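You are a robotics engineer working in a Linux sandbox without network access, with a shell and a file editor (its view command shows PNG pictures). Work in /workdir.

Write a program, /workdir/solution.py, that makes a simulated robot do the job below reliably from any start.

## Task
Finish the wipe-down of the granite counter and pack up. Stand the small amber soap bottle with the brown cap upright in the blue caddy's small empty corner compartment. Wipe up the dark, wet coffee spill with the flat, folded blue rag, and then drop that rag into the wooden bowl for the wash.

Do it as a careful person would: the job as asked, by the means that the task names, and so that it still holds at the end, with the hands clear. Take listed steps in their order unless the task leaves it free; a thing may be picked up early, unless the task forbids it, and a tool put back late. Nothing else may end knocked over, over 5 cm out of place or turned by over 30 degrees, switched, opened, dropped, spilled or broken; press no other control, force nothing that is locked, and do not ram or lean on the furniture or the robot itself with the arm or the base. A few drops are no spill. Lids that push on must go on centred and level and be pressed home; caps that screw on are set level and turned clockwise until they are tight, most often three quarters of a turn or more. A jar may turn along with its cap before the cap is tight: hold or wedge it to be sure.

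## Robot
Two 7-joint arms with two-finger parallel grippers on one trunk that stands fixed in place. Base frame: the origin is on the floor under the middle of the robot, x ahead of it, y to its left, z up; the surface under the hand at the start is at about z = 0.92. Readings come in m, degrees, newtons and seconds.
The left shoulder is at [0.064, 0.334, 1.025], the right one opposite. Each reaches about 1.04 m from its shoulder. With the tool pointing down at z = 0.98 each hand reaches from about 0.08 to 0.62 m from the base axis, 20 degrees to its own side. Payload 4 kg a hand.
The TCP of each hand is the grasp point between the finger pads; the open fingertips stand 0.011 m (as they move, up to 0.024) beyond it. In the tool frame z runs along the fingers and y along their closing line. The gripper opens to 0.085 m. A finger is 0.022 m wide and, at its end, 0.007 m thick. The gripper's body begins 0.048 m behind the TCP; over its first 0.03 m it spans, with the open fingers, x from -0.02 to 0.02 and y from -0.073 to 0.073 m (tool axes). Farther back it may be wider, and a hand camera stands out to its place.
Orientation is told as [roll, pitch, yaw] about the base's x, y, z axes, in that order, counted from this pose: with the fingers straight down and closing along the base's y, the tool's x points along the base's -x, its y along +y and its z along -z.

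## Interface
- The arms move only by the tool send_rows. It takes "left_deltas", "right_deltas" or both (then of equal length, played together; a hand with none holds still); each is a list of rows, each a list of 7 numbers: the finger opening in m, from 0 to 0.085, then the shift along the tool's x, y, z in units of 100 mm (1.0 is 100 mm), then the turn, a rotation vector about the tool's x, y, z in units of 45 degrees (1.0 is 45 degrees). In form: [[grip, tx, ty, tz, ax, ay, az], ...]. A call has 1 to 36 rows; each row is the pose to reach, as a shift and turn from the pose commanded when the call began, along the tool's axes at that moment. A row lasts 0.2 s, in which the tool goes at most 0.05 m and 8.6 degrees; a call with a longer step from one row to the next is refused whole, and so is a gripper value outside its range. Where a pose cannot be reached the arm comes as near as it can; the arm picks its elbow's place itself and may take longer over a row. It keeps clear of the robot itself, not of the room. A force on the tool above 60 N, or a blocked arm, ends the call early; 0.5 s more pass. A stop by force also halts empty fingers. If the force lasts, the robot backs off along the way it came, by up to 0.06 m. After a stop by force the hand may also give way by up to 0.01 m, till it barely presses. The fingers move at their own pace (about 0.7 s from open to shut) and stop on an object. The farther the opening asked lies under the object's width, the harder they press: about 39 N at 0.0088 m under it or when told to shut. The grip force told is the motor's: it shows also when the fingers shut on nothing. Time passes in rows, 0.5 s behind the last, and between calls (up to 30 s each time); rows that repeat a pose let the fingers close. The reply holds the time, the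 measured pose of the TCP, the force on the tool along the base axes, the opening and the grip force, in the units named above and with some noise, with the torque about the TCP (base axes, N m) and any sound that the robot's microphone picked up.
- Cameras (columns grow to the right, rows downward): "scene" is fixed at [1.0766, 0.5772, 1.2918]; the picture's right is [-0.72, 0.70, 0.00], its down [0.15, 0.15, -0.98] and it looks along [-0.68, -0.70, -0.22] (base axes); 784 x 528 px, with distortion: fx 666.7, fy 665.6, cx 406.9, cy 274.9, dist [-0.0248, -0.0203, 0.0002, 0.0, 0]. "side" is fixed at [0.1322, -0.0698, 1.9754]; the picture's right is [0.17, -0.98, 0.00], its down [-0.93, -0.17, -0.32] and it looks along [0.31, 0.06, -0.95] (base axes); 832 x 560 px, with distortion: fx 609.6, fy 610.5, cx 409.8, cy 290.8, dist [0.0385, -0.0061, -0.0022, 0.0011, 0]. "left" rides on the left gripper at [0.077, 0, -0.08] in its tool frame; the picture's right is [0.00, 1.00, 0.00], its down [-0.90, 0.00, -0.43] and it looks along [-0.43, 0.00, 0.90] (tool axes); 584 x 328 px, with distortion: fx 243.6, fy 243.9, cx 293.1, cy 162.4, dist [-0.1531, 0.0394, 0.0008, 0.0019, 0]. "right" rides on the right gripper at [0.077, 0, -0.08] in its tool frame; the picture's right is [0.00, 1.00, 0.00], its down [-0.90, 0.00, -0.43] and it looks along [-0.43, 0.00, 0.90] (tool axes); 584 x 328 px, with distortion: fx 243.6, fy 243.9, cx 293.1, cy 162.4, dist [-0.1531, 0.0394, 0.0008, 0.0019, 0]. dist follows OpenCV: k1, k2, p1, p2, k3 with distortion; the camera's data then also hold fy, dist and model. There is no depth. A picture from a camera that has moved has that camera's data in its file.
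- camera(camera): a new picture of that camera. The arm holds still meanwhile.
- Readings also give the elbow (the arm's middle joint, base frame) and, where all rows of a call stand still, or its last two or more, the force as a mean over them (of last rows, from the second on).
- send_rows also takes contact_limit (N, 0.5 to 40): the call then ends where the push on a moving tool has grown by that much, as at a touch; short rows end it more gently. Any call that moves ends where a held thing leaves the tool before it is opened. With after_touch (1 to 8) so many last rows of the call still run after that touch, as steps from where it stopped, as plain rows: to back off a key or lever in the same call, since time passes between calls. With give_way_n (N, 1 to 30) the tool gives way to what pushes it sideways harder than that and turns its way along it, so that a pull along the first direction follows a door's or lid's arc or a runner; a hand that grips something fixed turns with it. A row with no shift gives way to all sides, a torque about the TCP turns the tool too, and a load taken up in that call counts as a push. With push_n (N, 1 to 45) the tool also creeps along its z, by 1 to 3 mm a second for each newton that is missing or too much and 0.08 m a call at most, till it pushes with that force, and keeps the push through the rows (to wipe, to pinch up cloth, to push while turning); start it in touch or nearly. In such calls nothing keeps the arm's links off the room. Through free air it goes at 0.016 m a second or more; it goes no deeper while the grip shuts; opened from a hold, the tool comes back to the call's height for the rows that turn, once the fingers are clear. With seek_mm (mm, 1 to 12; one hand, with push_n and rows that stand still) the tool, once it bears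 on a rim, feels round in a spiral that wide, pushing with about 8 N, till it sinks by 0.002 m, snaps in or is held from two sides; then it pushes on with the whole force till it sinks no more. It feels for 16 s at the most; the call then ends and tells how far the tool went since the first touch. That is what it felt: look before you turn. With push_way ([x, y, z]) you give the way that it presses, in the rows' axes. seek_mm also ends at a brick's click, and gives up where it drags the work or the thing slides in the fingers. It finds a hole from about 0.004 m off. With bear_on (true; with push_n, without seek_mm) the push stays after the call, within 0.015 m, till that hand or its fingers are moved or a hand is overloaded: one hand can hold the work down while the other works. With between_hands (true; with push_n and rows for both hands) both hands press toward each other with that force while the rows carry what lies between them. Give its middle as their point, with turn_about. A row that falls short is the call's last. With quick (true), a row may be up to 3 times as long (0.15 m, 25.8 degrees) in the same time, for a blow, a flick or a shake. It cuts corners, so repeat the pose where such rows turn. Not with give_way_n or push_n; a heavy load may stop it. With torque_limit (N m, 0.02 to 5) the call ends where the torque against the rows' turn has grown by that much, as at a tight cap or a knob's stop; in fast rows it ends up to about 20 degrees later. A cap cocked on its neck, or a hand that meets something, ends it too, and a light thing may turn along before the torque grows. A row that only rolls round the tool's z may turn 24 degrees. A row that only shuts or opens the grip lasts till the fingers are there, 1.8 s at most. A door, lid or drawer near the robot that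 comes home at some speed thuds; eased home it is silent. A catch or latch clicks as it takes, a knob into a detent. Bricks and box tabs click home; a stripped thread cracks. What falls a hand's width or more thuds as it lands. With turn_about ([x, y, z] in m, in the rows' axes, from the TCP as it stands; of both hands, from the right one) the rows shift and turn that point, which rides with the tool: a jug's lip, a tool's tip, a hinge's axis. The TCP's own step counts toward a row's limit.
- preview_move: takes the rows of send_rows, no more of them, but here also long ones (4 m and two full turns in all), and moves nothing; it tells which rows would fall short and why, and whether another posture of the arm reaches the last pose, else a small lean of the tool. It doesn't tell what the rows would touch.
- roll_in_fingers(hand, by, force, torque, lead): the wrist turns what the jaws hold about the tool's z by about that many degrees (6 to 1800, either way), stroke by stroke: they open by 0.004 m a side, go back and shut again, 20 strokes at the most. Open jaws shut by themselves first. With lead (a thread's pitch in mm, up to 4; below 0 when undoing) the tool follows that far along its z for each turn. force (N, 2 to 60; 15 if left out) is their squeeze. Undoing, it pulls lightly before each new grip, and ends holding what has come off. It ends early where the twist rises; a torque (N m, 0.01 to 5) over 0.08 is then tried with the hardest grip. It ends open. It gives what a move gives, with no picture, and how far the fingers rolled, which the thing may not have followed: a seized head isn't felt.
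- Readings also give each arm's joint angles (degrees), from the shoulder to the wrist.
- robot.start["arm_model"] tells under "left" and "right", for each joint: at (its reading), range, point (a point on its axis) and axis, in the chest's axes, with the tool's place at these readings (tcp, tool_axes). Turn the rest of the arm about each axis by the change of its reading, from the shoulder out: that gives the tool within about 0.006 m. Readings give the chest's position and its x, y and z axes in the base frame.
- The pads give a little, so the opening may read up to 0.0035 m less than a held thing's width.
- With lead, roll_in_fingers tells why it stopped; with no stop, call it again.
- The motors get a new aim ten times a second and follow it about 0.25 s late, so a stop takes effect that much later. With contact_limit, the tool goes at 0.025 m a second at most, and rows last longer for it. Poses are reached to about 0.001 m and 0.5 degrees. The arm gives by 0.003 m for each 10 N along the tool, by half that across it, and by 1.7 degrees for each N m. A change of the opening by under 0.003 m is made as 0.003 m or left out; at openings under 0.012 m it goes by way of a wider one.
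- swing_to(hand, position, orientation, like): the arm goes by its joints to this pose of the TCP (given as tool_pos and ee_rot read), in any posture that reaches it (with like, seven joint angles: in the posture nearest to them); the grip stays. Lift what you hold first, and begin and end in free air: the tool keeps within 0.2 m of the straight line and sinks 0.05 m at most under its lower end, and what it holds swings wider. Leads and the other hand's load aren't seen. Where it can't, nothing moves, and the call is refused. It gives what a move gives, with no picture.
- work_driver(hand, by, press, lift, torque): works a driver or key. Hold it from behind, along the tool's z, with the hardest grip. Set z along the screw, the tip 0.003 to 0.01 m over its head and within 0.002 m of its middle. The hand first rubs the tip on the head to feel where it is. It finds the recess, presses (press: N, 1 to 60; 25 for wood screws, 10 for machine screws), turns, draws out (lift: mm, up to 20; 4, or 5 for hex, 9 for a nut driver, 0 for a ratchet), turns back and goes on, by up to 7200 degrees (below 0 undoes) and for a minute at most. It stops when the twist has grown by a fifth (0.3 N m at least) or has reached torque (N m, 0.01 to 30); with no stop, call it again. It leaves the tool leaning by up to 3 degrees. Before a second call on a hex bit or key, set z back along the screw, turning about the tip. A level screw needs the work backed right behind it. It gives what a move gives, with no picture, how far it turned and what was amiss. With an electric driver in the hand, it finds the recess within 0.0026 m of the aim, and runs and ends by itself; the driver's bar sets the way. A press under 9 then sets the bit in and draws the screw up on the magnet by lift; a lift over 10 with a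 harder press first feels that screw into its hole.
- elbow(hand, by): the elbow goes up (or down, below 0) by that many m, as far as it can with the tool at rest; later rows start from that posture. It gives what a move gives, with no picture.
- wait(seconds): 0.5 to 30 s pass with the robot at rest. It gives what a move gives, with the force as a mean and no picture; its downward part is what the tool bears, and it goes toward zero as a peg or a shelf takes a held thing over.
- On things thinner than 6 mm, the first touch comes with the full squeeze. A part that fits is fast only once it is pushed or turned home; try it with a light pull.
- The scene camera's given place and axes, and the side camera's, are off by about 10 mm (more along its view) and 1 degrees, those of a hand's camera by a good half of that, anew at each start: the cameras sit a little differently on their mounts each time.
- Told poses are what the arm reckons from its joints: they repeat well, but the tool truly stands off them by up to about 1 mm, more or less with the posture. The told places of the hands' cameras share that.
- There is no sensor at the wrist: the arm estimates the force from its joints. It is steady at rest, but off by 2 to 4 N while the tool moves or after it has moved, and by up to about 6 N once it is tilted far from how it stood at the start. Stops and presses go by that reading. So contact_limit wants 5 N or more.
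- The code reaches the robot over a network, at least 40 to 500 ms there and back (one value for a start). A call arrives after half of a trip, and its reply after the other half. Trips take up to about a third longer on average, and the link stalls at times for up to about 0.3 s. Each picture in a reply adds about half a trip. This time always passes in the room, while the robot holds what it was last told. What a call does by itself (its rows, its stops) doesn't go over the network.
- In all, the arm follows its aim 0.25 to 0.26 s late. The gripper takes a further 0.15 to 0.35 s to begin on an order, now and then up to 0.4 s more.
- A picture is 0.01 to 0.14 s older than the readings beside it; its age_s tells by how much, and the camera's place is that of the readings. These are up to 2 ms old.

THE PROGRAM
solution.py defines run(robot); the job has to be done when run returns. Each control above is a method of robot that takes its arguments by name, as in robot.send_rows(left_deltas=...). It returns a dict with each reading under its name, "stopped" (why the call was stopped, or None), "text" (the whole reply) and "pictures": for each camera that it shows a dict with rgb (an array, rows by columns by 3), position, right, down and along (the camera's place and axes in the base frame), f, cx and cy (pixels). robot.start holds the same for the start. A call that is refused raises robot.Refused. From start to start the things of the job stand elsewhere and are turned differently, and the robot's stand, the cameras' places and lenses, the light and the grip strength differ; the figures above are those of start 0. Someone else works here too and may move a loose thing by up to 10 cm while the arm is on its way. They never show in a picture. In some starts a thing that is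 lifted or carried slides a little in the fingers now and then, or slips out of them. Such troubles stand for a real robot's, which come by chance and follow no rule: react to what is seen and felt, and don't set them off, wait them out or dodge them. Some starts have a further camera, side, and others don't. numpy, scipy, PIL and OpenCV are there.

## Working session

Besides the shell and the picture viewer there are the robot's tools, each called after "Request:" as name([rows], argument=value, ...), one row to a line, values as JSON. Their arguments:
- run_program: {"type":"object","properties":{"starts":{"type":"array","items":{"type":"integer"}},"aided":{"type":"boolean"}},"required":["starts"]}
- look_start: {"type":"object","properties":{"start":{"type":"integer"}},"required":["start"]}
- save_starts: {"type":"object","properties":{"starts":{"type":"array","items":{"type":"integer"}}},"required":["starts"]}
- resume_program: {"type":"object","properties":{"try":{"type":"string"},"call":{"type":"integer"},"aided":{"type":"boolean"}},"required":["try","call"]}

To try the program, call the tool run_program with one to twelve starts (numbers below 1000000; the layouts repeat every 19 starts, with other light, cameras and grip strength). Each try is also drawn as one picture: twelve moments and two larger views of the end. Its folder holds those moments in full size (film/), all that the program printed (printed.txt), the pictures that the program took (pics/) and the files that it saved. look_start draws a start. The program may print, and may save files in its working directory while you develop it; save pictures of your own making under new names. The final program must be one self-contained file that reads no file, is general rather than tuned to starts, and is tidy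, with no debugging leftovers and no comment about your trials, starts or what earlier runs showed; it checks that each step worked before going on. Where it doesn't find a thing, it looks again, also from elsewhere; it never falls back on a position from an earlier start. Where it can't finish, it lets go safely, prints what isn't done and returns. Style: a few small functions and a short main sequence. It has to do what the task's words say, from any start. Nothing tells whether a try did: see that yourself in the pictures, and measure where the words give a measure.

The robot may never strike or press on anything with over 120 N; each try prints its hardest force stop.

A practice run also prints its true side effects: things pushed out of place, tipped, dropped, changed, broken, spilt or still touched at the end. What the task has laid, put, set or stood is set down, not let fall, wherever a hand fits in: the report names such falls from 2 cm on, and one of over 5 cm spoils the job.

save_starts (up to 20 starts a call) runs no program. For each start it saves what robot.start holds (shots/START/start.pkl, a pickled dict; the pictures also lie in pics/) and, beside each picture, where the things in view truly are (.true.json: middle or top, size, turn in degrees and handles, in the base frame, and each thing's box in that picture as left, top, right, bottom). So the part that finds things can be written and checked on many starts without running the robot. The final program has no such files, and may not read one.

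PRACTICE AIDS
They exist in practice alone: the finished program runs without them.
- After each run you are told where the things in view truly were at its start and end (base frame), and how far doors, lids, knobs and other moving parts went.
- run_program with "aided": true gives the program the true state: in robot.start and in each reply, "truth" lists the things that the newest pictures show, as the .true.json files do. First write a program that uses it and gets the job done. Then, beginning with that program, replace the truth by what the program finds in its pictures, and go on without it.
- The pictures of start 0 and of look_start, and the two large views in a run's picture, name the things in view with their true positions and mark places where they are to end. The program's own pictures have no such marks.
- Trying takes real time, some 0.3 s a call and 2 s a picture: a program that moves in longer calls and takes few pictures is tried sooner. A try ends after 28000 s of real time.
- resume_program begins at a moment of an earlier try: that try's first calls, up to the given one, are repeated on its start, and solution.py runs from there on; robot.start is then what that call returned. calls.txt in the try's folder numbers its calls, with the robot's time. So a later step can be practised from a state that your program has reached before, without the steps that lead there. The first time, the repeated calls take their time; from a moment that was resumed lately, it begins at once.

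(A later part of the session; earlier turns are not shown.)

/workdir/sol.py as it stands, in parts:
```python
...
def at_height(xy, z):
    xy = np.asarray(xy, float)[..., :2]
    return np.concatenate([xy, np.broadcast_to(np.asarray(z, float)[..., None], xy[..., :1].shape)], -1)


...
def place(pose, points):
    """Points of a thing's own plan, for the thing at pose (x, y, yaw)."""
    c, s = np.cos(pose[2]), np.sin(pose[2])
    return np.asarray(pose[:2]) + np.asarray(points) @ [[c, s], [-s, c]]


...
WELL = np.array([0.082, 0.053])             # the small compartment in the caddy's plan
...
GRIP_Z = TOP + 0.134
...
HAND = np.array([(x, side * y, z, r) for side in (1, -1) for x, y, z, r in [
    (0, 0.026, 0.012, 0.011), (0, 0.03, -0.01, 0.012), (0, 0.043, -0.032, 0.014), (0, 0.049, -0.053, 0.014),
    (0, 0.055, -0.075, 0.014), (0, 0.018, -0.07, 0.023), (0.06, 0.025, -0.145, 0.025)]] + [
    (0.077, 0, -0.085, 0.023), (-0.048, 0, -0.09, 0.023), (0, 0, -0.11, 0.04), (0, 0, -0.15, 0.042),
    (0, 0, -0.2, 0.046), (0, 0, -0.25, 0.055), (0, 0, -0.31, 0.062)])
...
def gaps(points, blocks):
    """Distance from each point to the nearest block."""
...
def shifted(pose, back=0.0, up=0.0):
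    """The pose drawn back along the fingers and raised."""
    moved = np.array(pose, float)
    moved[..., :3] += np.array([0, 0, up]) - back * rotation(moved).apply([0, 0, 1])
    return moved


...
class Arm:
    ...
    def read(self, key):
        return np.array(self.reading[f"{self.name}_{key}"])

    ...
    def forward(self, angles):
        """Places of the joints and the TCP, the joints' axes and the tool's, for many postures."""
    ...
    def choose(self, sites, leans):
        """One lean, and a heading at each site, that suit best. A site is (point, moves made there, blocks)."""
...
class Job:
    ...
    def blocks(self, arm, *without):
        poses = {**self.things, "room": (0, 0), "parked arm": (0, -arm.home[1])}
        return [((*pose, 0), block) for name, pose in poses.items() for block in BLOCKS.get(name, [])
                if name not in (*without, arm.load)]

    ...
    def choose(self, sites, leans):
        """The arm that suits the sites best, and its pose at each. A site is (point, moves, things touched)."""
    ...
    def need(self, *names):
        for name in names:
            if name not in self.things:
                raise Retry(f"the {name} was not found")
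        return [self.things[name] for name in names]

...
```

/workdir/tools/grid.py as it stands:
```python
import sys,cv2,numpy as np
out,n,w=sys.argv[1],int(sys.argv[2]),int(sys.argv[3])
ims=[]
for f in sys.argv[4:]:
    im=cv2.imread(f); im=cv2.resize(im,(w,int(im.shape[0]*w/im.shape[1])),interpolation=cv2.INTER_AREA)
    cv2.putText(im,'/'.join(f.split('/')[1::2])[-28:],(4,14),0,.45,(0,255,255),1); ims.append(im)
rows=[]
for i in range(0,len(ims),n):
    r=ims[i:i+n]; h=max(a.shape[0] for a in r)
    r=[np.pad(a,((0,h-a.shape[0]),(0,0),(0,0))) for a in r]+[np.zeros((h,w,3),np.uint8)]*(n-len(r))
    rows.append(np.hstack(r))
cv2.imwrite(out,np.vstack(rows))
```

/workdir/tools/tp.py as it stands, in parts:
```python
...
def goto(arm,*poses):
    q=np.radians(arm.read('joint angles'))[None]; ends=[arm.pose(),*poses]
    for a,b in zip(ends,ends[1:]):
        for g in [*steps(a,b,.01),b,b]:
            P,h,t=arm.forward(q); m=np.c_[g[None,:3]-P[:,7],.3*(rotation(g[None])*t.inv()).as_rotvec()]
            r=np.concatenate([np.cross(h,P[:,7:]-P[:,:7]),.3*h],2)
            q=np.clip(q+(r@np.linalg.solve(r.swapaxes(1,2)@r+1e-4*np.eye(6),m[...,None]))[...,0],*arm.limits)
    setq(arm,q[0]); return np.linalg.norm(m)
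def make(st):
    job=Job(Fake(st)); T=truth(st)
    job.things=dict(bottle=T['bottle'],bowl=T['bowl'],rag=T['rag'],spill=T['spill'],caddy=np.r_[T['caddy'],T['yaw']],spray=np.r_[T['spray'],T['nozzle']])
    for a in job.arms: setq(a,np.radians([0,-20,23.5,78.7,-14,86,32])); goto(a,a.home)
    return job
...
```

View /workdir/runs/005_start0/film.png

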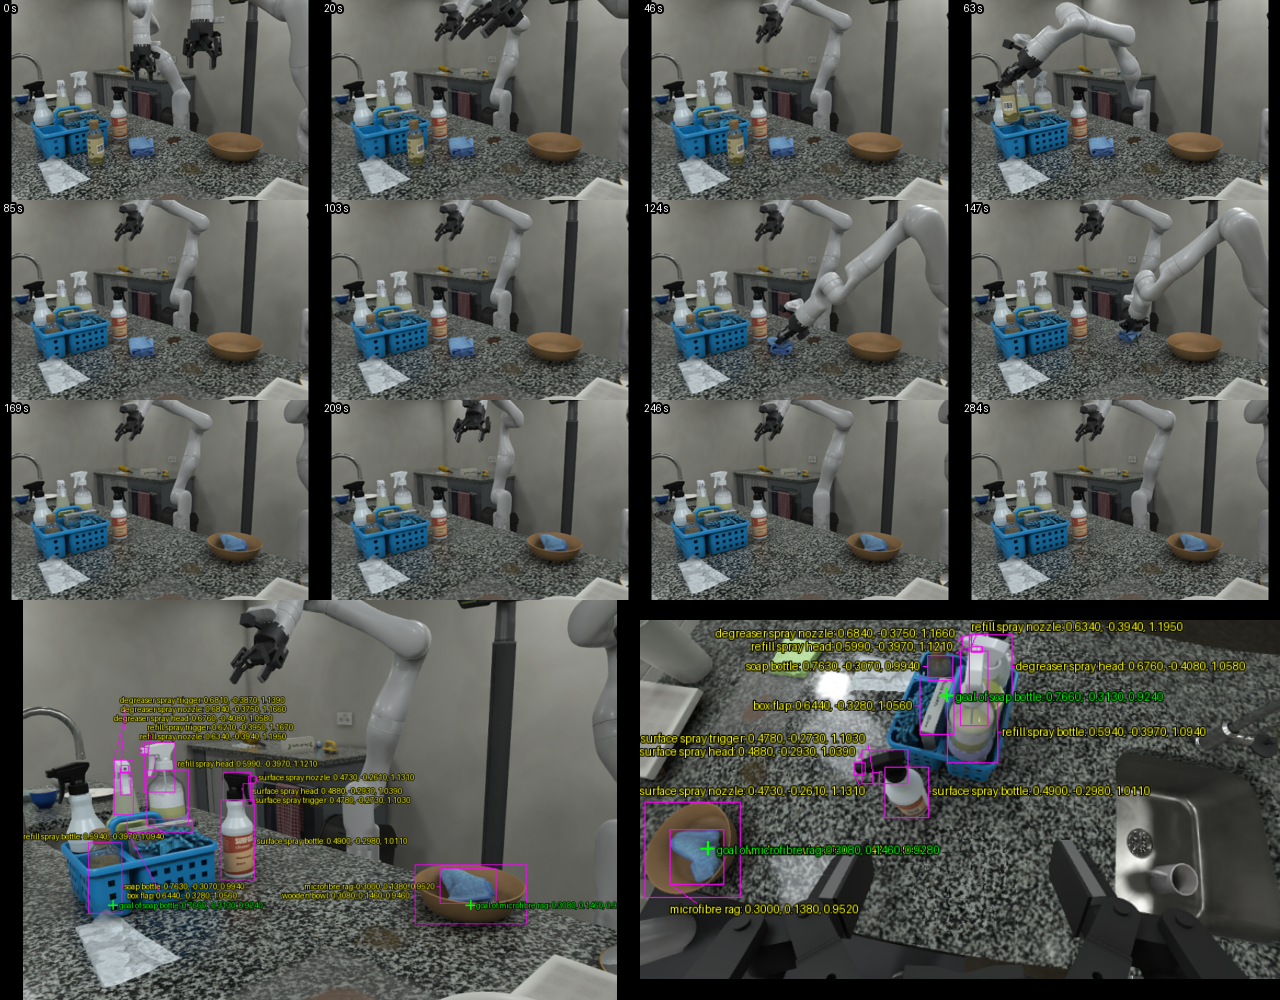

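```bash
cd /workdir; cut -c1-330 runs/005_start0/log.txt | head -120
```

```text
picture 0 scene [('soap bottle', [0.688, -0.143, 0.99], 0), ('microfibre rag', [0.502, -0.134, 0.929], None), ('wooden bowl', [0.308, 0.146, 0.946], 0)]
picture 1 right [('soap bottle', [0.688, -0.143, 0.99], 0), ('microfibre rag', [0.502, -0.134, 0.929], None), ('wooden bowl', [0.308, 0.146, 0.946], 0)]
picture 2 left [('soap bottle', [0.688, -0.143, 0.99], 0), ('microfibre rag', [0.502, -0.134, 0.929], None), ('wooden bowl', [0.308, 0.146, 0.946], 0)]
picture 3 side [('soap bottle', [0.688, -0.143, 0.99], 0), ('microfibre rag', [0.502, -0.134, 0.929], None), ('wooden bowl', [0.308, 0.146, 0.946], 0)]
sent left [  0.42   0.17   1.33 -25.    35.  ] -> [  0.421   0.17    1.33  -24.827  35.201] F [ 0.6 -0.8 -1.5] op 0.0853 [  3.2  -8.7 -14.4  71.5  -5.8  81.9   5.8] None 18.100 
picture 4 left [('soap bottle', [0.688, -0.143, 0.99], 0), ('microfibre rag', [0.502, -0.134, 0.929], None), ('wooden bowl', [0.308, 0.146, 0.946], 0)]
sent left [  0.7    0.17   1.33 -10.    50.  ] -> [ 0.7    0.17   1.328 -9.953 49.7  ] F [-0.2 -2.5 -1.1] op 0.0853 [  8.6  18.2 -12.6  53.   12.2  60.1 -10.1] None 20.400 
picture 5 left [('soap bottle', [0.688, -0.143, 0.99], 0), ('microfibre rag', [0.502, -0.134, 0.929], None), ('wooden bowl', [0.308, 0.146, 0.946], 0)]
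sent left [  0.36   0.42   1.34 -10.    42.  ] -> [  0.361   0.42    1.341 -10.199  42.101] F [ 0.9 -1.3 -1.3] op 0.0853 [-11.  -19.7  19.9  80.3 -19.9  85.3  37.6] None 23.900 
sent right [ 0.42 -0.17  1.33 25.   35.  ] -> [ 0.42  -0.171  1.329 24.885 35.   ] F [ 1.1 -0.2  0.1] op 0.0853 [  4.2  -8.7 -13.5  71.5  -5.8  82.    5.7] None 26.400 
picture 6 right [('soap bottle', [0.688, -0.143, 0.99], 0), ('microfibre rag', [0.502, -0.134, 0.929], None), ('wooden bowl', [0.308, 0.146, 0.946], 0)]
sent right [ 0.7  -0.17  1.33 10.   50.  ] -> [ 0.699 -0.17   1.331  9.9   49.9  ] F [1.2 0.1 1.1] op 0.0853 [  9.6  18.  -11.4  52.8  11.8  60.1 -10. ] None 29.300 
picture 7 right [('soap bottle', [0.688, -0.143, 0.99], 0), ('microfibre rag', [0.502, -0.134, 0.929], None), ('wooden bowl', [0.308, 0.146, 0.946], 0)]
sent right [ 0.36 -0.42  1.34 10.   42.  ] -> [ 0.363 -0.421  1.337 10.367 42.1  ] F [1.  0.8 0.6] op 0.0853 [-10.4 -19.6  20.6  80.9 -20.1  84.9  38. ] None 32.800 
find bottle [ 0.687 -0.143] 6.290
find bowl [0.308 0.14 ] 5.490
find rag [ 0.499 -0.137] 5.595
find spill [ 0.353 -0.108] 3.753
caddy [ 0.678 -0.354  6.178] 6.999 2.037
things {'bottle': ([ 0.687, -0.143]), 'bowl': ([0.308, 0.14 ]), 'rag': ([ 0.499, -0.137]), 'spill': ([ 0.353, -0.108]), 'caddy': ([ 0.678, -0.354,  6.178]), 'spray': ([ 0.49 , -0.293,  1.92 ])}
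plans [(np.float64(2.1697084421691435), [([  0.687,  -0.143,   1.054, -84.   ,  80.   ]), ([  0.766,  -0.31 ,   1.059, -60.   ,  80.   ])]), (np.float64(0.8357166220889942), [([ 0.687, -0.143,  1.054, -6.   , 50.   ]), ([  0.766,  -0.31 ,   1.059, -48.   ,  50.   ])])]
fingers 0.0504 0.1 [ 0.362 -0.42   1.338 10.367 42.1  ] [ 0.8 -0.3  0.1]
route right [ 0.633 -0.137  1.149 -6.    50.   ] cost 0.015 clear 0.060 [[ 0.449 -0.316  1.276 20.498 33.202]  [ 0.572 -0.186  1.204  1.09  33.114]]
sent right [ 0.633 -0.137  1.149 -6.    50.   ] -> [ 0.634 -0.137  1.149 -6.124 49.8  ] F [1.6 2.4 0.4] op 0.0504 [ 35.1  13.7   3.2  92.   44.7  40.9 -64.2] None 51.200 
picture 8 right [('soap bottle', [0.688, -0.143, 0.99], 0), ('microfibre rag', [0.502, -0.134, 0.929], None), ('wooden bowl', [0.308, 0.146, 0.946], 0)]
find bottle [ 0.688 -0.142] 0.949
sent right [ 0.65  -0.138  1.086 -6.    50.   ] -> [ 0.65  -0.139  1.085 -6.176 49.9  ] F [1.5 1.3 0.9] op 0.0504 [ 36.5  18.4   7.1  97.9  52.8  32.1 -74.9] None 53.000 
picture 9 right [('soap bottle', [0.688, -0.143, 0.99], 0), ('microfibre rag', [0.502, -0.134, 0.929], None), ('wooden bowl', [0.308, 0.146, 0.946], 0), ('cleaning caddy', [0.679, -0.357, 1.002], 0)]
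find bottle [ 0.69  -0.143] 0.935
sent right [ 0.69  -0.143  1.054 -6.    50.   ] -> [ 0.691 -0.143  1.054 -5.816 50.102] F [ 2.  -0.3  0.5] op 0.0504 [ 34.1  24.4   8.9  95.3  54.2  26.4 -75.9] None 54.900 
fingers 0.0296 39.2 [ 0.691 -0.142  1.057 -5.723 50.4  ] [2.2 1.4 4.5]
sent right [ 0.69  -0.143  1.084 -6.    50.   ] -> [ 0.689 -0.143  1.081 -5.9   50.   ] F [ 0.8  0.9 -1.6] op 0.0296 [ 32.3  22.5   6.   92.7  50.1  30.2 -70. ] None 58.100 
picture 10 right [('soap bottle', [0.685, -0.144, 1.014], 1), ('microfibre rag', [0.502, -0.134, 0.929], None), ('wooden bowl', [0.308, 0.146, 0.946], 0), ('cleaning caddy', [0.679, -0.357, 1.002], 0)]
route right [  0.766  -0.31    1.189 -48.     50.   ] cost 0.115 clear 0.026 [[  0.724  -0.154   1.156 -16.677  50.   ]  [  0.773  -0.214   1.218 -25.788  50.   ]]
sent right [  0.766  -0.31    1.189 -48.     50.   ] -> [  0.766  -0.309   1.188 -48.053  49.8  ] F [ 0.2  2.  -0.4] op 0.0296 [ 24.4  40.   12.9  42.9  36.7  75.6 -66.3] None 62.600 
picture 11 scene [('soap bottle', [0.762, -0.307, 1.122], 1), ('microfibre rag', [0.502, -0.134, 0.929], None), ('wooden bowl', [0.308, 0.146, 0.946], 0)]
picture 12 right [('soap bottle', [0.762, -0.307, 1.122], 1), ('microfibre rag', [0.502, -0.134, 0.929], None), ('wooden bowl', [0.308, 0.146, 0.946], 0)]
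picture 13 left [('soap bottle', [0.762, -0.306, 1.122], 1), ('microfibre rag', [0.502, -0.134, 0.929], None), ('wooden bowl', [0.308, 0.146, 0.946], 0)]
picture 14 side [('soap bottle', [0.762, -0.306, 1.122], 1), ('microfibre rag', [0.502, -0.134, 0.929], None), ('wooden bowl', [0.308, 0.146, 0.946], 0)]
refit (([ 0.679, -0.355,  6.188]), np.float64(0.6545259475708007))
sent right [  0.766  -0.31    1.169 -48.     50.   ] -> [  0.765  -0.309   1.17  -48.029  49.901] F [0.2 1.2 0.5] op 0.0296 [ 24.9  39.6  13.3  47.1  37.3  72.7 -68.8] None 64.500 
sent right [  0.766  -0.31    1.051 -48.     50.   ] -> [  0.767  -0.31    1.062 -47.97   50.201] F [0.8 0.6 2.1] op 0.0296 [ 26.7  41.5  14.6  64.1  42.   58.7 -82.9] stopped in row 12 (right hand): the force on the tool changed by as much as was asked; the commanded pose now lies on the row's line, as far along as the tool got
fingers 0.0497 0.1 [  0.766  -0.311   1.061 -47.97   50.201] [0.1 2.2 1.1]
sent right [  0.735  -0.276   1.1   -47.97   50.201] -> [  0.735  -0.275   1.1   -47.969  50.301] F [0.8 1.3 1.8] op 0.0497 [ 31.3  37.7  14.6  63.9  41.8  64.7 -82.8] None 73.600 
route right [ 0.36 -0.42  1.34 10.   42.  ] cost 0.071 clear 0.027 [[  0.494  -0.279   1.302 -44.851  47.072]  [  0.445  -0.352   1.324  -0.341  47.985]]
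sent right [ 0.36 -0.42  1.34 10.   42.  ] -> [ 0.361 -0.419  1.341 10.034 42.2  ] F [ 1.2  1.2 -0.4] op 0.0497 [ 56.  -35.7  29.   80.5  26.5  87.7  -6. ] None 80.000 
fingers 0.0853 0.0 [ 0.36  -0.42   1.34  10.133 41.8  ] [ 0.3  0.7 -0.3]
picture 15 scene [('soap bottle', [0.763, -0.307, 0.994], 0), ('microfibre rag', [0.502, -0.134, 0.929], None), ('wooden bowl', [0.308, 0.146, 0.946], 0)]
picture 16 right [('soap bottle', [0.763, -0.307, 0.994], 0), ('microfibre rag', [0.502, -0.134, 0.929], None), ('wooden bowl', [0.308, 0.146, 0.946], 0)]
picture 17 left [('soap bottle', [0.763, -0.307, 0.994], 0), ('microfibre rag', [0.502, -0.134, 0.929], None), ('wooden bowl', [0.308, 0.146, 0.946], 0)]
picture 18 side [('soap bottle', [0.763, -0.307, 0.994], 0), ('microfibre rag', [0.502, -0.134, 0.929], None), ('wooden bowl', [0.308, 0.146, 0.946], 0)]
sent left [  0.42   0.17   1.33 -25.    35.  ] -> [  0.42    0.17    1.33  -25.015  35.   ] F [ 0.9 -0.7 -0.8] op 0.0853 [ -5.4  -8.9 -20.2  71.1  -8.7  82.6   7.9] None 88.100 
picture 19 left [('soap bottle', [0.763, -0.307, 0.994], 0), ('microfibre rag', [0.502, -0.134, 0.929], None), ('wooden bowl', [0.308, 0.146, 0.946], 0)]
sent left [  0.7    0.17   1.33 -10.    50.  ] -> [  0.699   0.171   1.332 -10.224  49.9  ] F [ 1.9 -1.5 -2. ] op 0.0853 [  4.1  18.7 -20.5  52.6  16.6  60.7 -12. ] None 91.000 
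picture 20 left [('soap bottle', [0.763, -0.307, 0.994], 0), ('microfibre rag', [0.502, -0.134, 0.929], None), ('wooden bowl', [0.308, 0.146, 0.946], 0)]
sent left [  0.36   0.42   1.34 -10.    42.  ] -> [ 0.36   0.418  1.338 -9.967 42.3  ] F [ 0.6 -2.6 -0.3] op 0.0853 [-21.  -19.1  15.5  81.2 -24.5  86.4  41.6] None 94.500 
sent right [ 0.42 -0.17  1.33 25.   35.  ] -> [ 0.42  -0.17   1.33  24.785 35.   ] F [ 1.1  0.6 -0.6] op 0.0853 [  4.4  -8.6 -13.7  71.3  -5.5  82.2   5.3] None 96.300 
picture 21 right [('soap bottle', [0.763, -0.307, 0.994], 0), ('microfibre rag', [0.502, -0.134, 0.929], None), ('wooden bowl', [0.308, 0.146, 0.946], 0)]
sent right [ 0.7  -0.17  1.33 10.   50.  ] -> [ 0.7   -0.172  1.332 10.254 50.2  ] F [2.  0.8 0.9] op 0.0853 [  9.   17.9 -11.6  53.   11.3  59.8  -9.4] None 99.200 
picture 22 right [('soap bottle', [0.763, -0.307, 0.994], 0), ('microfibre rag', [0.502, -0.134, 0.929], None), ('wooden bowl', [0.308, 0.146, 0.946], 0)]
sent right [ 0.36 -0.42  1.34 10.   42.  ] -> [ 0.36  -0.418  1.339  9.666 42.1  ] F [0.8 0.7 0.9] op 0.0853 [-10.  -20.2  19.6  80.9 -18.9  84.6  36.2] None 102.700 
find bottle [ 0.765 -0.304] 4.633
find bowl [0.308 0.14 ] 5.497
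find rag [ 0.499 -0.137] 5.606
find spill [ 0.353 -0.109] 3.791
caddy [ 0.678 -0.354  6.179] 5.969 1.782
things {'bottle': ([ 0.765, -0.304]), 'bowl': ([0.308, 0.14 ]), 'rag': ([ 0.499, -0.137]), 'spill': ([ 0.353, -0.109]), 'caddy': ([ 0.678, -0.354,  6.179]), 'spray': ([ 0.49 , -0.294,  1.92 ])}
plans [(np.float64(0.8474953383428403), [([  0.499,  -0.137,   0.95 , -78.   ,  45.   ]), ([   0.353,   -0.109,    0.95 , -120.   ,   45.   ]), ([   0.308,    0.14 ,    1.01 , -108.   ,   45.   ])]), (np.float64(0.8933037796158395), [([  0.499,  -0.137,   0.95 , -90.   ,  40.   ]), ([ 0.353, -0.109,  0.95 , 90.   , 40.   ]), ([ 
fingers 0.0603 0.0 [ 0.359  0.418  1.338 -9.9   42.3  ] [ 1.  -0.9 -1.5]
route left [  0.49   -0.095   1.072 -78.     45.   ] cost 0.003 clear 0.118 [[  0.404   0.256   1.251 -37.354  39.024]  [  0.443   0.077   1.166 -63.459  40.693]]
sent left [  0.49   -0.095   1.072 -78.     45.   ] -> [  0.491  -0.093   1.072 -77.5    44.8  ] F [-0.9 -1.1 -0.2] op 0.0603 [ 13.8  22.5 -20.9  92.4 -37.8  39.6  70.5] None 116.100 
picture 23 left [('soap bottle', [0.763, -0.307, 0.994], 0), ('microfibre rag', [0.502, -0.134, 0.929], None), ('wooden bowl', [0.308, 0.146, 0.946], 0), ('cleaning caddy', [0.679, -0.357, 1.002], 0)]
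find rag [ 0.499 -0.14 ] 0.923
sent left [  0.499  -0.14    0.99  -78.     45.   ] -> [  0.498  -0.141   0.99  -78.3    45.   ] F [0.  1.5 1.1] op 0.0603 [ 17.1  32.7 -24.4  94.2 -39.7  26.8  75.7] None 117.500 
sent left [  0.499  -0.14    0.925 -78.     45.   ] -> [  0.499  -0.14    0.95  -78.2    45.2  ] F [-0.5  0.9  2.6] op 0.0603 [ 14.3  37.3 -28.9  96.8 -41.4  20.5  80.9] stopped in row 11 (left hand): the force on the tool changed by as much as was asked; the commanded pose now lies on the row's line, as far along as the tool go
fingers 0.0125 35.8 [  0.498  -0.141   0.952 -78.057  45.7  ] [-1.9  0.4  8.4]
sent left [  0.499  -0.14    1.06  -78.     45.   ] -> [  0.499  -0.141   1.054 -77.809  44.101] F [ 0.6  0.2 -1.7] op 0.0125 [ 20.5  27.7 -19.5  87.1 -33.4  37.   64.2] None 126.800 
picture 24 left [('soap bottle', [0.763, -0.307, 0.994], 0), ('microfibre rag', [0.501, -0.14, 1.023], None), ('wooden bowl', [0.308, 0.146, 0.946], 0), ('cleaning caddy', [0.679, -0.357, 1.002], 0)]
picture 25 scene [('soap bottle', [0.763, -0.307, 0.994], 0), ('microfibre rag', [0.501, -0.14, 1.023], None), ('wooden bowl', [0.308, 0.146, 0.946], 0), ('cleaning caddy', [0.679, -0.357, 1.002], 0)]
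route left [   0.389   -0.047    1.111 -120.      45.   ] cost 0.005 clear 0.059 [[   0.448   -0.088    1.081  -97.352   44.4  ]  [   0.41    -0.063    1.1   -107.279   44.7  ]]
sent left [   0.389   -0.047    1.111 -120.      45.   ] -> [   0.389   -0.046    1.109 -119.8     45.4  ] F [ 0.4  0.6 -0.4] op 0.012 [  3.2  27.5 -31.2  80.1 -32.5  76.8  96.4] None 130.900 
picture 26 left [('soap bottle', [0.763, -0.307, 0.994], 0), ('microfibre rag', [0.39, -0.047, 1.076], None), ('wooden bowl', [0.308, 0.146, 0.946], 0)]
coffee cells 0
sent left [   0.353   -0.109    1.01  -120.      45.   ] -> [   0.353   -0.108    1.009 -120.059   44.8  ] F [-0.7  0.9  0.3] op 0.012 [ 11.   33.3 -32.5  91.4 -32.9  57.1  99.7] None 132.500 
sent left [   0.353   -0.109    0.93  -120.      45.   ] -> [   0.354   -0.109    0.957 -120.329   44.9  ] F [-0.9  2.1  2.8] op 0.012 [ 10.8  38.2 -33.1  95.  -32.9  50.7 104.5] stopped in row 8 (left hand): the force on the tool changed by as much as was asked; the commanded pose now lies on the row's line, as far along as the
sent left [   0.393   -0.084    0.957 -120.329   44.9  ] -> [   0.392   -0.084    0.954 -120.671   45.2  ] F [-5.   2.1  8.1] op 0.012 [  6.4  41.3 -33.9  90.4 -29.1  55.3 105. ] None 141.400 
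sent left [   0.328   -0.149    0.954 -120.671   45.2  ] -> [   0.33    -0.147    0.954 -120.571   44.9  ] F [-1.9  5.2  8.8] op 0.012 [ 14.1  40.  -37.1  94.5 -30.   45.6  98.6] None 146.800 
picture 27 left [('soap bottle', [0.763, -0.307, 0.994], 0), ('microfibre rag', [0.332, -0.148, 0.933], None), ('wooden bowl', [0.308, 0.146, 0.946], 0)]
picture 28 scene [('soap bottle', [0.763, -0.307, 0.994], 0), ('microfibre rag', [0.332, -0.148, 0.933], None), ('wooden bowl', [0.308, 0.146, 0.946], 0)]
sent left [   0.33    -0.147    1.034 -120.571   44.9  ] -> [   0.33    -0.147    1.03  -120.43    44.8  ] F [-0.6  1.3 -1.4] op 0.012 [ 14.   33.5 -37.3  88.3 -29.2  55.4  91.2] None 148.800 
route left [   0.389   -0.047    1.111 -120.      45.   ] cost 0.006 clear 0.052 [[   0.365   -0.093    1.088 -118.329   44.867]  [   0.374   -0.073    1.096 -116.363   44.933]]
sent left [   0.389   -0.047    1.111 -120.      45.   ] -> [   0.389   -0.047    1.11  -119.812   45.001] F [-1.6  0.4 -0.5] op 0.012 [  0.2  28.8 -37.2  79.5 -29.   75.8  93.3] None 151.700 
picture 29 left [('soap bottle', [0.763, -0.307, 0.994], 0), ('microfibre rag', [0.39, -0.048, 1.078], None), ('wooden bowl', [0.308, 0.146, 0.946], 0)]
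coffee cells 0
route left [   0.308    0.14     1.09  -108.      45.   ] cost 0.031 clear 0.032 [[   0.372   -0.015    1.124 -110.765   45.   ]  [   0.34     0.044    1.132 -109.773   45.   ]]
sent left [   0.308    0.14     1.09  -108.      45.   ] -> [   0.308    0.141    1.089 -108.217   45.101] F [-0.1 -0.3 -0.3] op 0.012 [-30.9   6.1 -29.8 110.5 -39.4  83.6 120.7] None 155.900 
picture 30 scene [('soap bottle', [0.763, -0.307, 0.994], 0), ('microfibre rag', [0.309, 0.14, 1.055], None), ('wooden bowl', [0.308, 0.146, 0.946], 0)]
picture 31 right [('soap bottle', [0.763, -0.307, 0.994], 0), ('microfibre rag', [0.309, 0.139, 1.055], None), ('wooden bowl', [0.308, 0.146, 0.946], 0)]
picture 32 left [('soap bottle', [0.763, -0.307, 0.994], 0), ('microfibre rag', [0.309, 0.14, 1.055], None), ('wooden bowl', [0.308, 0.146, 0.946], 0)]
picture 33 side [('soap bottle', [0.763, -0.307, 0.994], 0), ('microfibre rag', [0.309, 0.139, 1.055], None), ('wooden bowl', [0.308, 0.146, 0.946], 0)]
sent left [   0.308    0.14     1.01  -108.      45.   ] -> [   0.307    0.14     1.01  -107.958   45.1  ] F [ 0.  -0.1  0.6] op 0.012 [-28.7  13.4 -29.8 120.  -39.2  69.  128.1] None 158.200 
fingers 0.0853 0.0 [   0.307    0.14     1.01  -108.182   44.801] [-0.3 -0.3  0.6]
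sent left [   0.308    0.14     1.09  -108.      45.   ] -> [   0.309    0.141    1.09  -107.529   45.2  ] F [-2.   0.7 -2. ] op 0.0853 [-30.7   5.8 -29.  110.6 -39.7  83.8 120.5] None 162.200 
route left [  0.36   0.42   1.34 -10.    42.  ] cost 0.004 clear 0.089 [[  0.327   0.204   1.148 -74.871  32.825]  [  0.348   0.328   1.257 -26.637  45.041]]
sent left [  0.36   0.42   1.34 -10.    42.  ] -> [  0.36    0.419   1.34  -10.3    42.   ] F [ 0.5 -1.5 -0.7] op 0.0853 [-59.8 -16.8  -3.5  79.8 -39.1  95.5  55.1] None 168.600 
fingers 0.0853 0.0 [  0.36    0.42    1.34  -10.033  42.   ] [ 0.  -2.8  0. ]
picture 34 scene [('soap bottle', [0.763, -0.307, 0.994], 0), ('microfibre rag', [0.3, 0.138, 0.952], None), ('wooden bowl', [0.308, 0.146, 0.946], 0)]
picture 35 right [('soap bottle', [0.763, -0.307, 0.994], 0), ('microfibre rag', [0.3, 0.138, 0.952], None), ('wooden bowl', [0.308, 0.146, 0.946], 0)]
picture 36 left [('soap bottle', [0.763, -0.307, 0.994], 0), ('microfibre rag', [0.3, 0.138, 0.952], None), ('wooden bowl', [0.308, 0.146, 0.946], 0)]
picture 37 side [('soap bottle', [0.763, -0.307, 0.994], 0), ('microfibre rag', [0.3, 0.138, 0.952], None), ('wooden bowl', [0.308, 0.146, 0.946], 0)]
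sent left [  0.42   0.17   1.33 -25.    35.  ] -> [  0.42    0.171   1.33  -24.857  34.9  ] F [ 0.6 -1.  -1.8] op 0.0853 [  4.1  -8.7 -13.3  71.3  -6.1  82.4   5.8] None 177.000 
picture 38 left [('soap bottle', [0.763, -0.307, 0.994], 0), ('microfibre rag', [0.3, 0.138, 0.952], None), ('wooden bowl', [0.308, 0.146, 0.946], 0)]
sent left [  0.7    0.17   1.33 -10.    50.  ] -> [  0.7     0.169   1.33  -10.423  50.1  ] F [ 1.9 -0.8 -0.9] op 0.0853 [  9.1  18.  -11.9  53.2  11.6  59.6  -9.5] None 179.900 
picture 39 left [('soap bottle', [0.763, -0.307, 0.994], 0), ('microfibre rag', [0.3, 0.138, 0.952], None), ('wooden bowl', [0.308, 0.146, 0.946], 0)]
sent left [  0.36   0.42   1.34 -10.    42.  ] -> [ 0.36   0.418  1.34  -9.834 42.   ] F [-0.1 -0.4 -0.4] op 0.0853 [ -9.8 -20.1  20.   80.7 -19.2  85.   36.3] None 183.400 
sent right [ 0.42 -0.17  1.33 25.   35.  ] -> [ 0.419 -0.171  1.33  25.1   34.9  ] F [ 1.2  0.  -0.6] op 0.0853 [ -4.3  -8.9 -19.4  71.1  -8.3  82.7   7.8] None 186.000 
picture 40 right [('soap bottle', [0.763, -0.307, 0.994], 0), ('microfibre rag', [0.3, 0.138, 0.952], None), ('wooden bowl', [0.308, 0.146, 0.946], 0)]
sent right [ 0.7  -0.17  1.33 10.   50.  ] -> [ 0.7   -0.17   1.332  9.83  50.101] F [ 1.4 -0.2 -0.2] op 0.0853 [  5.1  18.7 -19.2  52.6  16.3  60.5 -12.4] None 188.200 
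picture 41 right [('soap bottle', [0.763, -0.307, 0.994], 0), ('microfibre rag', [0.3, 0.138, 0.952], None), ('wooden bowl', [0.308, 0.146, 0.946], 0)]
sent right [ 0.36 -0.42  1.34 10.   42.  ] -> [ 0.359 -0.42   1.34  10.    42.3  ] F [1.5 0.  0.3] op 0.0853 [-20.5 -18.9  16.2  80.7 -24.6  86.8  41.9] None 191.000 
```

```bash
cd /workdir; grep -v "^picture\|^sent" runs/005_start0/log.txt | cut -c1-260 | sed -n 36,56p; ls runs/005_start0/pics | head -50 | tr '\n' ' '; python3 tools/grid.py out/g.png 3 520 $(ls runs/005_start0/pics/*.png | sed -n '11p;13p;14p;15p;17p;28p;29p;30p;31p;32p;33p;34p')
```

```text
fingers 0.0853 0.0 [  0.36    0.42    1.34  -10.033  42.   ] [ 0.  -2.8  0. ]
find bottle [ 0.764 -0.305] 4.606
find bowl [0.334 0.16 ] 2.361
find rag [0.291 0.132] 4.512
find spill [0.291 0.086] 0.059
caddy [ 0.679 -0.354  6.18 ] 5.935 1.819
things {'bottle': ([ 0.764, -0.305]), 'bowl': ([0.334, 0.16 ]), 'rag': ([0.291, 0.132]), 'spill': ([ 0.353, -0.109]), 'caddy': ([ 0.679, -0.354,  6.18 ]), 'spray': ([ 0.49 , -0.293,  1.92 ])}
plans [(np.float64(16.398728700263963), [([ 0.291,  0.132,  0.95 , 12.   ,  0.   ]), ([   0.353,   -0.109,    0.95 , -120.   ,    0.   ]), ([  0.334,   0.16 ,   1.01 , -66.   ,   0.   ])]), (np.float64(16.429198841860284), [([  0.291,   0.132,   0.95 , 108.   
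TROUBLE no clear grasp
find bottle [ 0.765 -0.305] 4.626
find bowl [0.334 0.16 ] 2.358
find rag [0.29  0.132] 4.476
find spill [0.291 0.081] 0.054
caddy [ 0.678 -0.354  6.178] 5.926 1.797
things {'bottle': ([ 0.765, -0.305]), 'bowl': ([0.334, 0.16 ]), 'rag': ([0.29 , 0.132]), 'spill': ([ 0.353, -0.109]), 'caddy': ([ 0.678, -0.354,  6.178]), 'spray': ([ 0.49 , -0.293,  1.92 ])}
plans [(np.float64(16.41785993940446), [([  0.29 ,   0.132,   0.95 , -36.   ,   0.   ]), ([   0.353,   -0.109,    0.95 , -120.   ,    0.   ]), ([  0.334,   0.16 ,   1.01 , -72.   ,   0.   ])]), (np.float64(16.431156187781493), [([  0.29 ,   0.132,   0.95 , 114
TROUBLE no clear grasp
find bottle [ 0.765 -0.305] 4.591
find bowl [0.335 0.16 ] 2.367
find rag [0.29  0.132] 4.503
find spill [ 0.484 -0.31 ] 0.060
000_left.json 000_left.png 000_right.json 000_right.png 000_scene.json 000_scene.png 000_side.json 000_side.png 007_scene.json 007_scene.png 008_right.json 008_right.png 009_left.json 009_left.png 010_side.json 010_side.png 012_left.json 012_left.png 015_left.json 015_left.png 019_right.json 019_right.png 021_right.json 021_right.png 028_right.json 028_right.png 030_right.json 030_right.png 035_right.json 035_right.png 038_scene.json 038_scene.png 039_right.json 039_right.png 040_left.json 040_left.png 041_side.json 041_side.png 052_scene.json 052_scene.png 053_right.json 053_right.png 054_left.json 054_left.png 055_side.json 055_side.png 057_left.json 057_left.png 060_left.json 060_left.png 
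```

View /workdir/out/g.png

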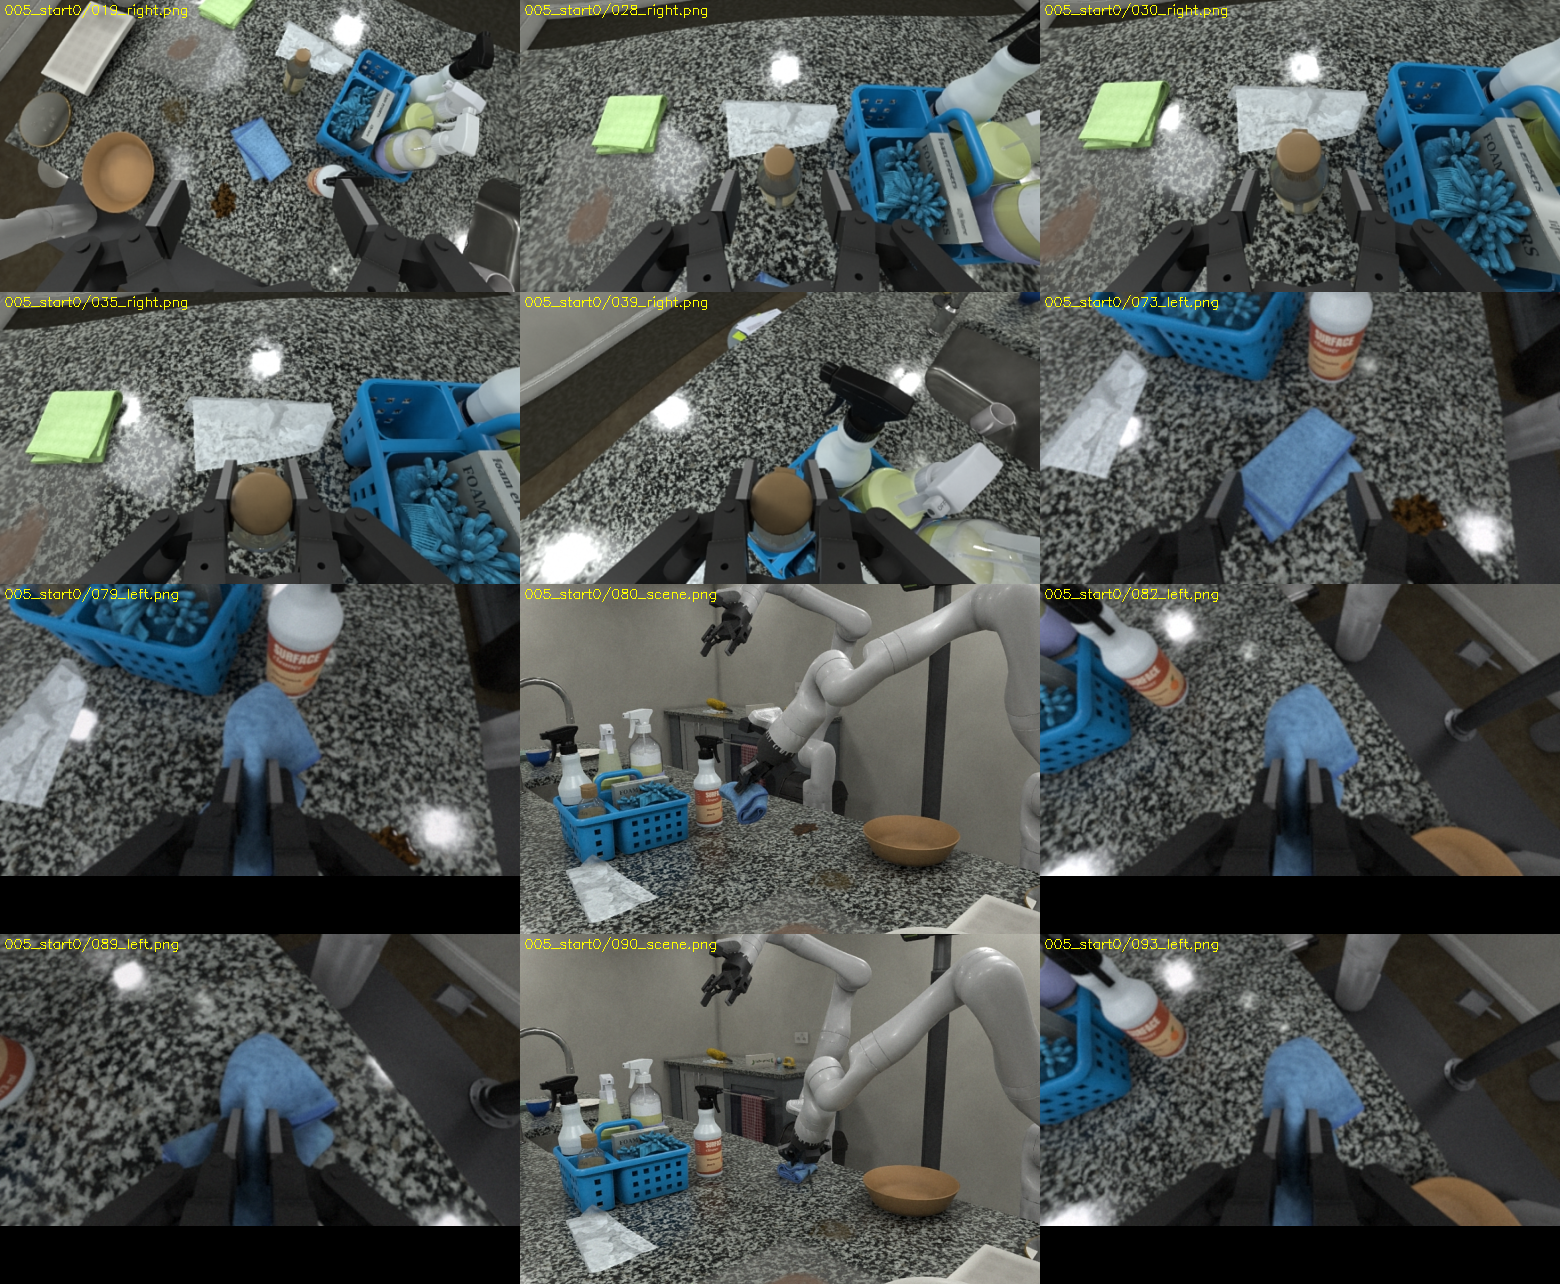

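```bash
cd /workdir
cd tools; cat > dbg.py <<'E'
from tp import *
def explain(arm,way,blocks):
    import copy
    save=arm.reading; goto(arm,way[0]); out=[]
    for p in way:
        m=goto(arm,p); q=np.radians(arm.read('joint angles'))[None]; P,h,t=arm.forward(q)
        tcp,sh,el,wr=(P[0,k] for k in (7,1,3,5)); part=np.linspace(.25,1,4)[:,None]
        B=np.vstack([tcp+t[0].apply(HAND[:,:3]),sh+part*(el-sh),wr+.8*part*(el-wr)]); r=np.r_[HAND[:,3],[.055]*8]
        G=np.array([gaps(B,[b])-r for b in blocks]); o=[]
        for f in np.argsort(G.ravel())[:3]:
            i,j=np.unravel_index(f,G.shape); o.append(f"{G[i,j]*1e3:.0f} ball{tuple(HAND[j].tolist()) if j<len(HAND) else j-len(HAND)} blk{blocks[i][1]}")
        print('  ',p,'miss %.3f'%m,np.round(np.degrees(q[0])),*o,sep=' ')
    arm.reading=save
if __name__=='__main__':
  for st in (3,7):
    job=make(st); bottle,caddy=job.need('bottle','caddy')
    sites=[(at_height(bottle, GRIP_Z), [(0.07, 0.05), (0.07, 0), (0, 0), (0, 0.03)], ["bottle"]),(at_height(place(caddy, WELL), GRIP_Z + 0.005), [(0, 0.13), (0, 0), (0.06, 0)], ["bottle"])]
    arm=job.arms[0]; S=[(p,m,job.blocks(arm,*w)) for p,m,w in sites]; c,P=arm.choose(S,range(40,86,5)); print(st,c)
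    for p,s in zip(P,S): explain(arm,[shifted(p,*m) for m in s[1]][:3],s[2])
    print(np.degrees(arm.limits))
E
python3 dbg.py
```

```text
3 3.8993519717737497
   [ 0.882  0.123  1.11  36.    85.   ] miss 0.000 [ 26.  69. -34.  35. 118.  80. -98.] 1 ball(0.0, -0.043, -0.032, 0.014) blk(0.012, 0, 0.025, 0, 0.011, 0.16, 0.224) 11 ball(0.0, -0.049, -0.053, 0.014) blk(0.012, 0, 0.025, 0, 0.011, 0.16, 0.224) 15 ball(0.0, -0.03, -0.01, 0.012) blk(0.012, 0, 0.025, 0, 0.011, 0.16, 0.224)
   [ 0.882  0.123  1.06  36.    85.   ] miss 0.000 [  25.   72.  -33.   38.  119.   81. -103.] 9 ball(0.0, -0.043, -0.032, 0.014) blk(0.012, 0, 0.025, 0, 0.011, 0.16, 0.224) 15 ball(0.0, -0.049, -0.053, 0.014) blk(0.012, 0, 0.025, 0, 0.011, 0.16, 0.224) 21 ball(0.0, -0.03, -0.01, 0.012) blk(0.012, 0, 0.025, 0, 0.011, 0.16, 0.224)
   [ 0.938  0.164  1.054 36.    85.   ] miss 0.000 [ 24.  78. -33.  22. 119.  71. -96.] 8 ball(0.0, -0.055, -0.075, 0.014) blk(0.012, 0, 0.025, 0, 0.011, 0.16, 0.224) 15 ball(0.0, -0.055, -0.075, 0.014) blk(0, 0, 0, 0, 0.02, 0, 0.224) 20 ball(0.0, 0.0, -0.11, 0.04) blk(0.012, 0, 0.025, 0, 0.011, 0.16, 0.224)
   [ 0.534  0.213  1.189 78.    85.   ] miss 0.000 [-107.  -77.  -73.   65.   -2.   85.  -69.] 43 ball2 blk(0, 0, 0, 0, 0.05, 0, 1) 53 ball(0.0, 0.026, 0.012, 0.011) blk(-0.035, -0.055, 0.05, 0.003, 0.04, 0, 0.29) 57 ball(0.0, -0.026, 0.012, 0.011) blk(0.095, -0.055, 0.025, 0, 0.025, 0, 0.266)
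   [ 0.534  0.213  1.059 78.    85.   ] miss 0.000 [-105.  -88.  -78.   73.   -9.   81.  -78.] 8 ball(0.0, 0.043, -0.032, 0.014) blk(-0.04, 0.065, 0.055, 0.015, 0.02, 0, 0.122) 14 ball(0.0, 0.03, -0.01, 0.012) blk(-0.04, 0.065, 0.055, 0.015, 0.02, 0, 0.122) 15 ball(0.0, 0.049, -0.053, 0.014) blk(-0.04, 0.065, 0.055, 0.015, 0.02, 0, 0.122)
   [ 0.521  0.154  1.064 78.    85.   ] miss 0.000 [-105.  -88.  -78.   63.   -8.   92.  -78.] 27 ball(0.0, 0.026, 0.012, 0.011) blk(-0.04, 0.065, 0.055, 0.015, 0.02, 0, 0.122) 27 ball2 blk(0, 0, 0, 0, 0.05, 0, 1) 32 ball(0.0, 0.026, 0.012, 0.011) blk(0, 0, 0.108, 0.093, 0.015, 0, 0.1)
[[-175. -126. -175.    2. -175. -117. -175.]
 [ 175.  126.  175.  145.  175.  117.  175.]]
7 7.35536900159265
   [  0.868   0.255   1.122 -60.     75.   ] miss 0.000 [ -9.  62.  26.  33. -98.  83.  91.] 20 ball(0.0, 0.055, -0.075, 0.014) blk(-0.035, -0.055, 0.05, 0.003, 0.04, 0, 0.29) 21 ball(0.06, 0.025, -0.145, 0.025) blk(-0.035, -0.055, 0.05, 0.003, 0.04, 0, 0.29) 22 ball(0.0, 0.026, 0.012, 0.011) blk(0, 0, 0, 0, 0.02, 0, 0.224)
   [  0.868   0.255   1.072 -60.     75.   ] miss 0.000 [ -8.  64.  25.  39. -99.  82.  98.] 10 ball(0.0, 0.0, -0.31, 0.062) blk(0.7, 0.8, 0.6, 0.3, 0, 0, 0.16) 12 ball(0.0, 0.0, -0.25, 0.055) blk(0.7, 0.8, 0.6, 0.3, 0, 0, 0.16) 14 ball7 blk(0.095, -0.055, 0.025, 0, 0.025, 0, 0.266)
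   [  0.902   0.196   1.054 -60.     75.   ] miss 0.000 [  -5.   69.   25.   30. -100.   76.   93.] -18 ball7 blk(0.095, -0.055, 0.025, 0, 0.025, 0, 0.266) -9 ball3 blk(0.095, -0.055, 0.025, 0, 0.025, 0, 0.266) -4 ball(0.0, 0.049, -0.053, 0.014) blk(0, 0, 0, 0, 0.02, 0, 0.224)
   [ 0.534  0.213  1.189 78.    75.   ] miss 0.000 [-108.  -68.  -80.   61.   -1.   89.  -71.] 46 ball2 blk(0, 0, 0, 0, 0.05, 0, 1) 53 ball(0.0, 0.026, 0.012, 0.011) blk(-0.035, -0.055, 0.05, 0.003, 0.04, 0, 0.29) 58 ball(0.0, -0.026, 0.012, 0.011) blk(0.095, -0.055, 0.025, 0, 0.025, 0, 0.266)
   [ 0.534  0.213  1.059 78.    75.   ] miss 0.000 [-105.  -79.  -85.   72.   -7.   82.  -79.] 13 ball(0.0, 0.043, -0.032, 0.014) blk(-0.04, 0.065, 0.055, 0.015, 0.02, 0, 0.122) 14 ball(0.0, 0.026, 0.012, 0.011) blk(-0.04, 0.065, 0.055, 0.015, 0.02, 0, 0.122) 15 ball(0.0, 0.03, -0.01, 0.012) blk(-0.04, 0.065, 0.055, 0.015, 0.02, 0, 0.122)
   [ 0.522  0.156  1.075 78.    75.   ] miss 0.000 [-105.  -78.  -85.   62.   -7.   92.  -80.] 29 ball2 blk(0, 0, 0, 0, 0.05, 0, 1) 32 ball(0.0, 0.026, 0.012, 0.011) blk(-0.04, 0.065, 0.055, 0.015, 0.02, 0, 0.122) 40 ball(0.0, 0.026, 0.012, 0.011) blk(0, 0, 0.108, 0.093, 0.015, 0, 0.1)
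[[-175. -126. -175.    2. -175. -117. -175.]
 [ 175.  126.  175.  145.  175.  117.  175.]]
```

```bash
cd /workdir; ls runs/004_start7/pics/*.png | tr '\n' ' '; python3 tools/grid.py out/g.png 2 780 shots/7/pics/000_scene.png shots/7/pics/000_side.png $(ls runs/004_start7/pics/*left.png | tail -2)
```

```text
runs/004_start7/pics/000_left.png runs/004_start7/pics/000_right.png runs/004_start7/pics/000_scene.png runs/004_start7/pics/000_side.png runs/004_start7/pics/006_scene.png runs/004_start7/pics/007_right.png runs/004_start7/pics/008_left.png runs/004_start7/pics/009_side.png runs/004_start7/pics/011_left.png runs/004_start7/pics/012_right.png runs/004_start7/pics/015_left.png runs/004_start7/pics/016_right.png 
```

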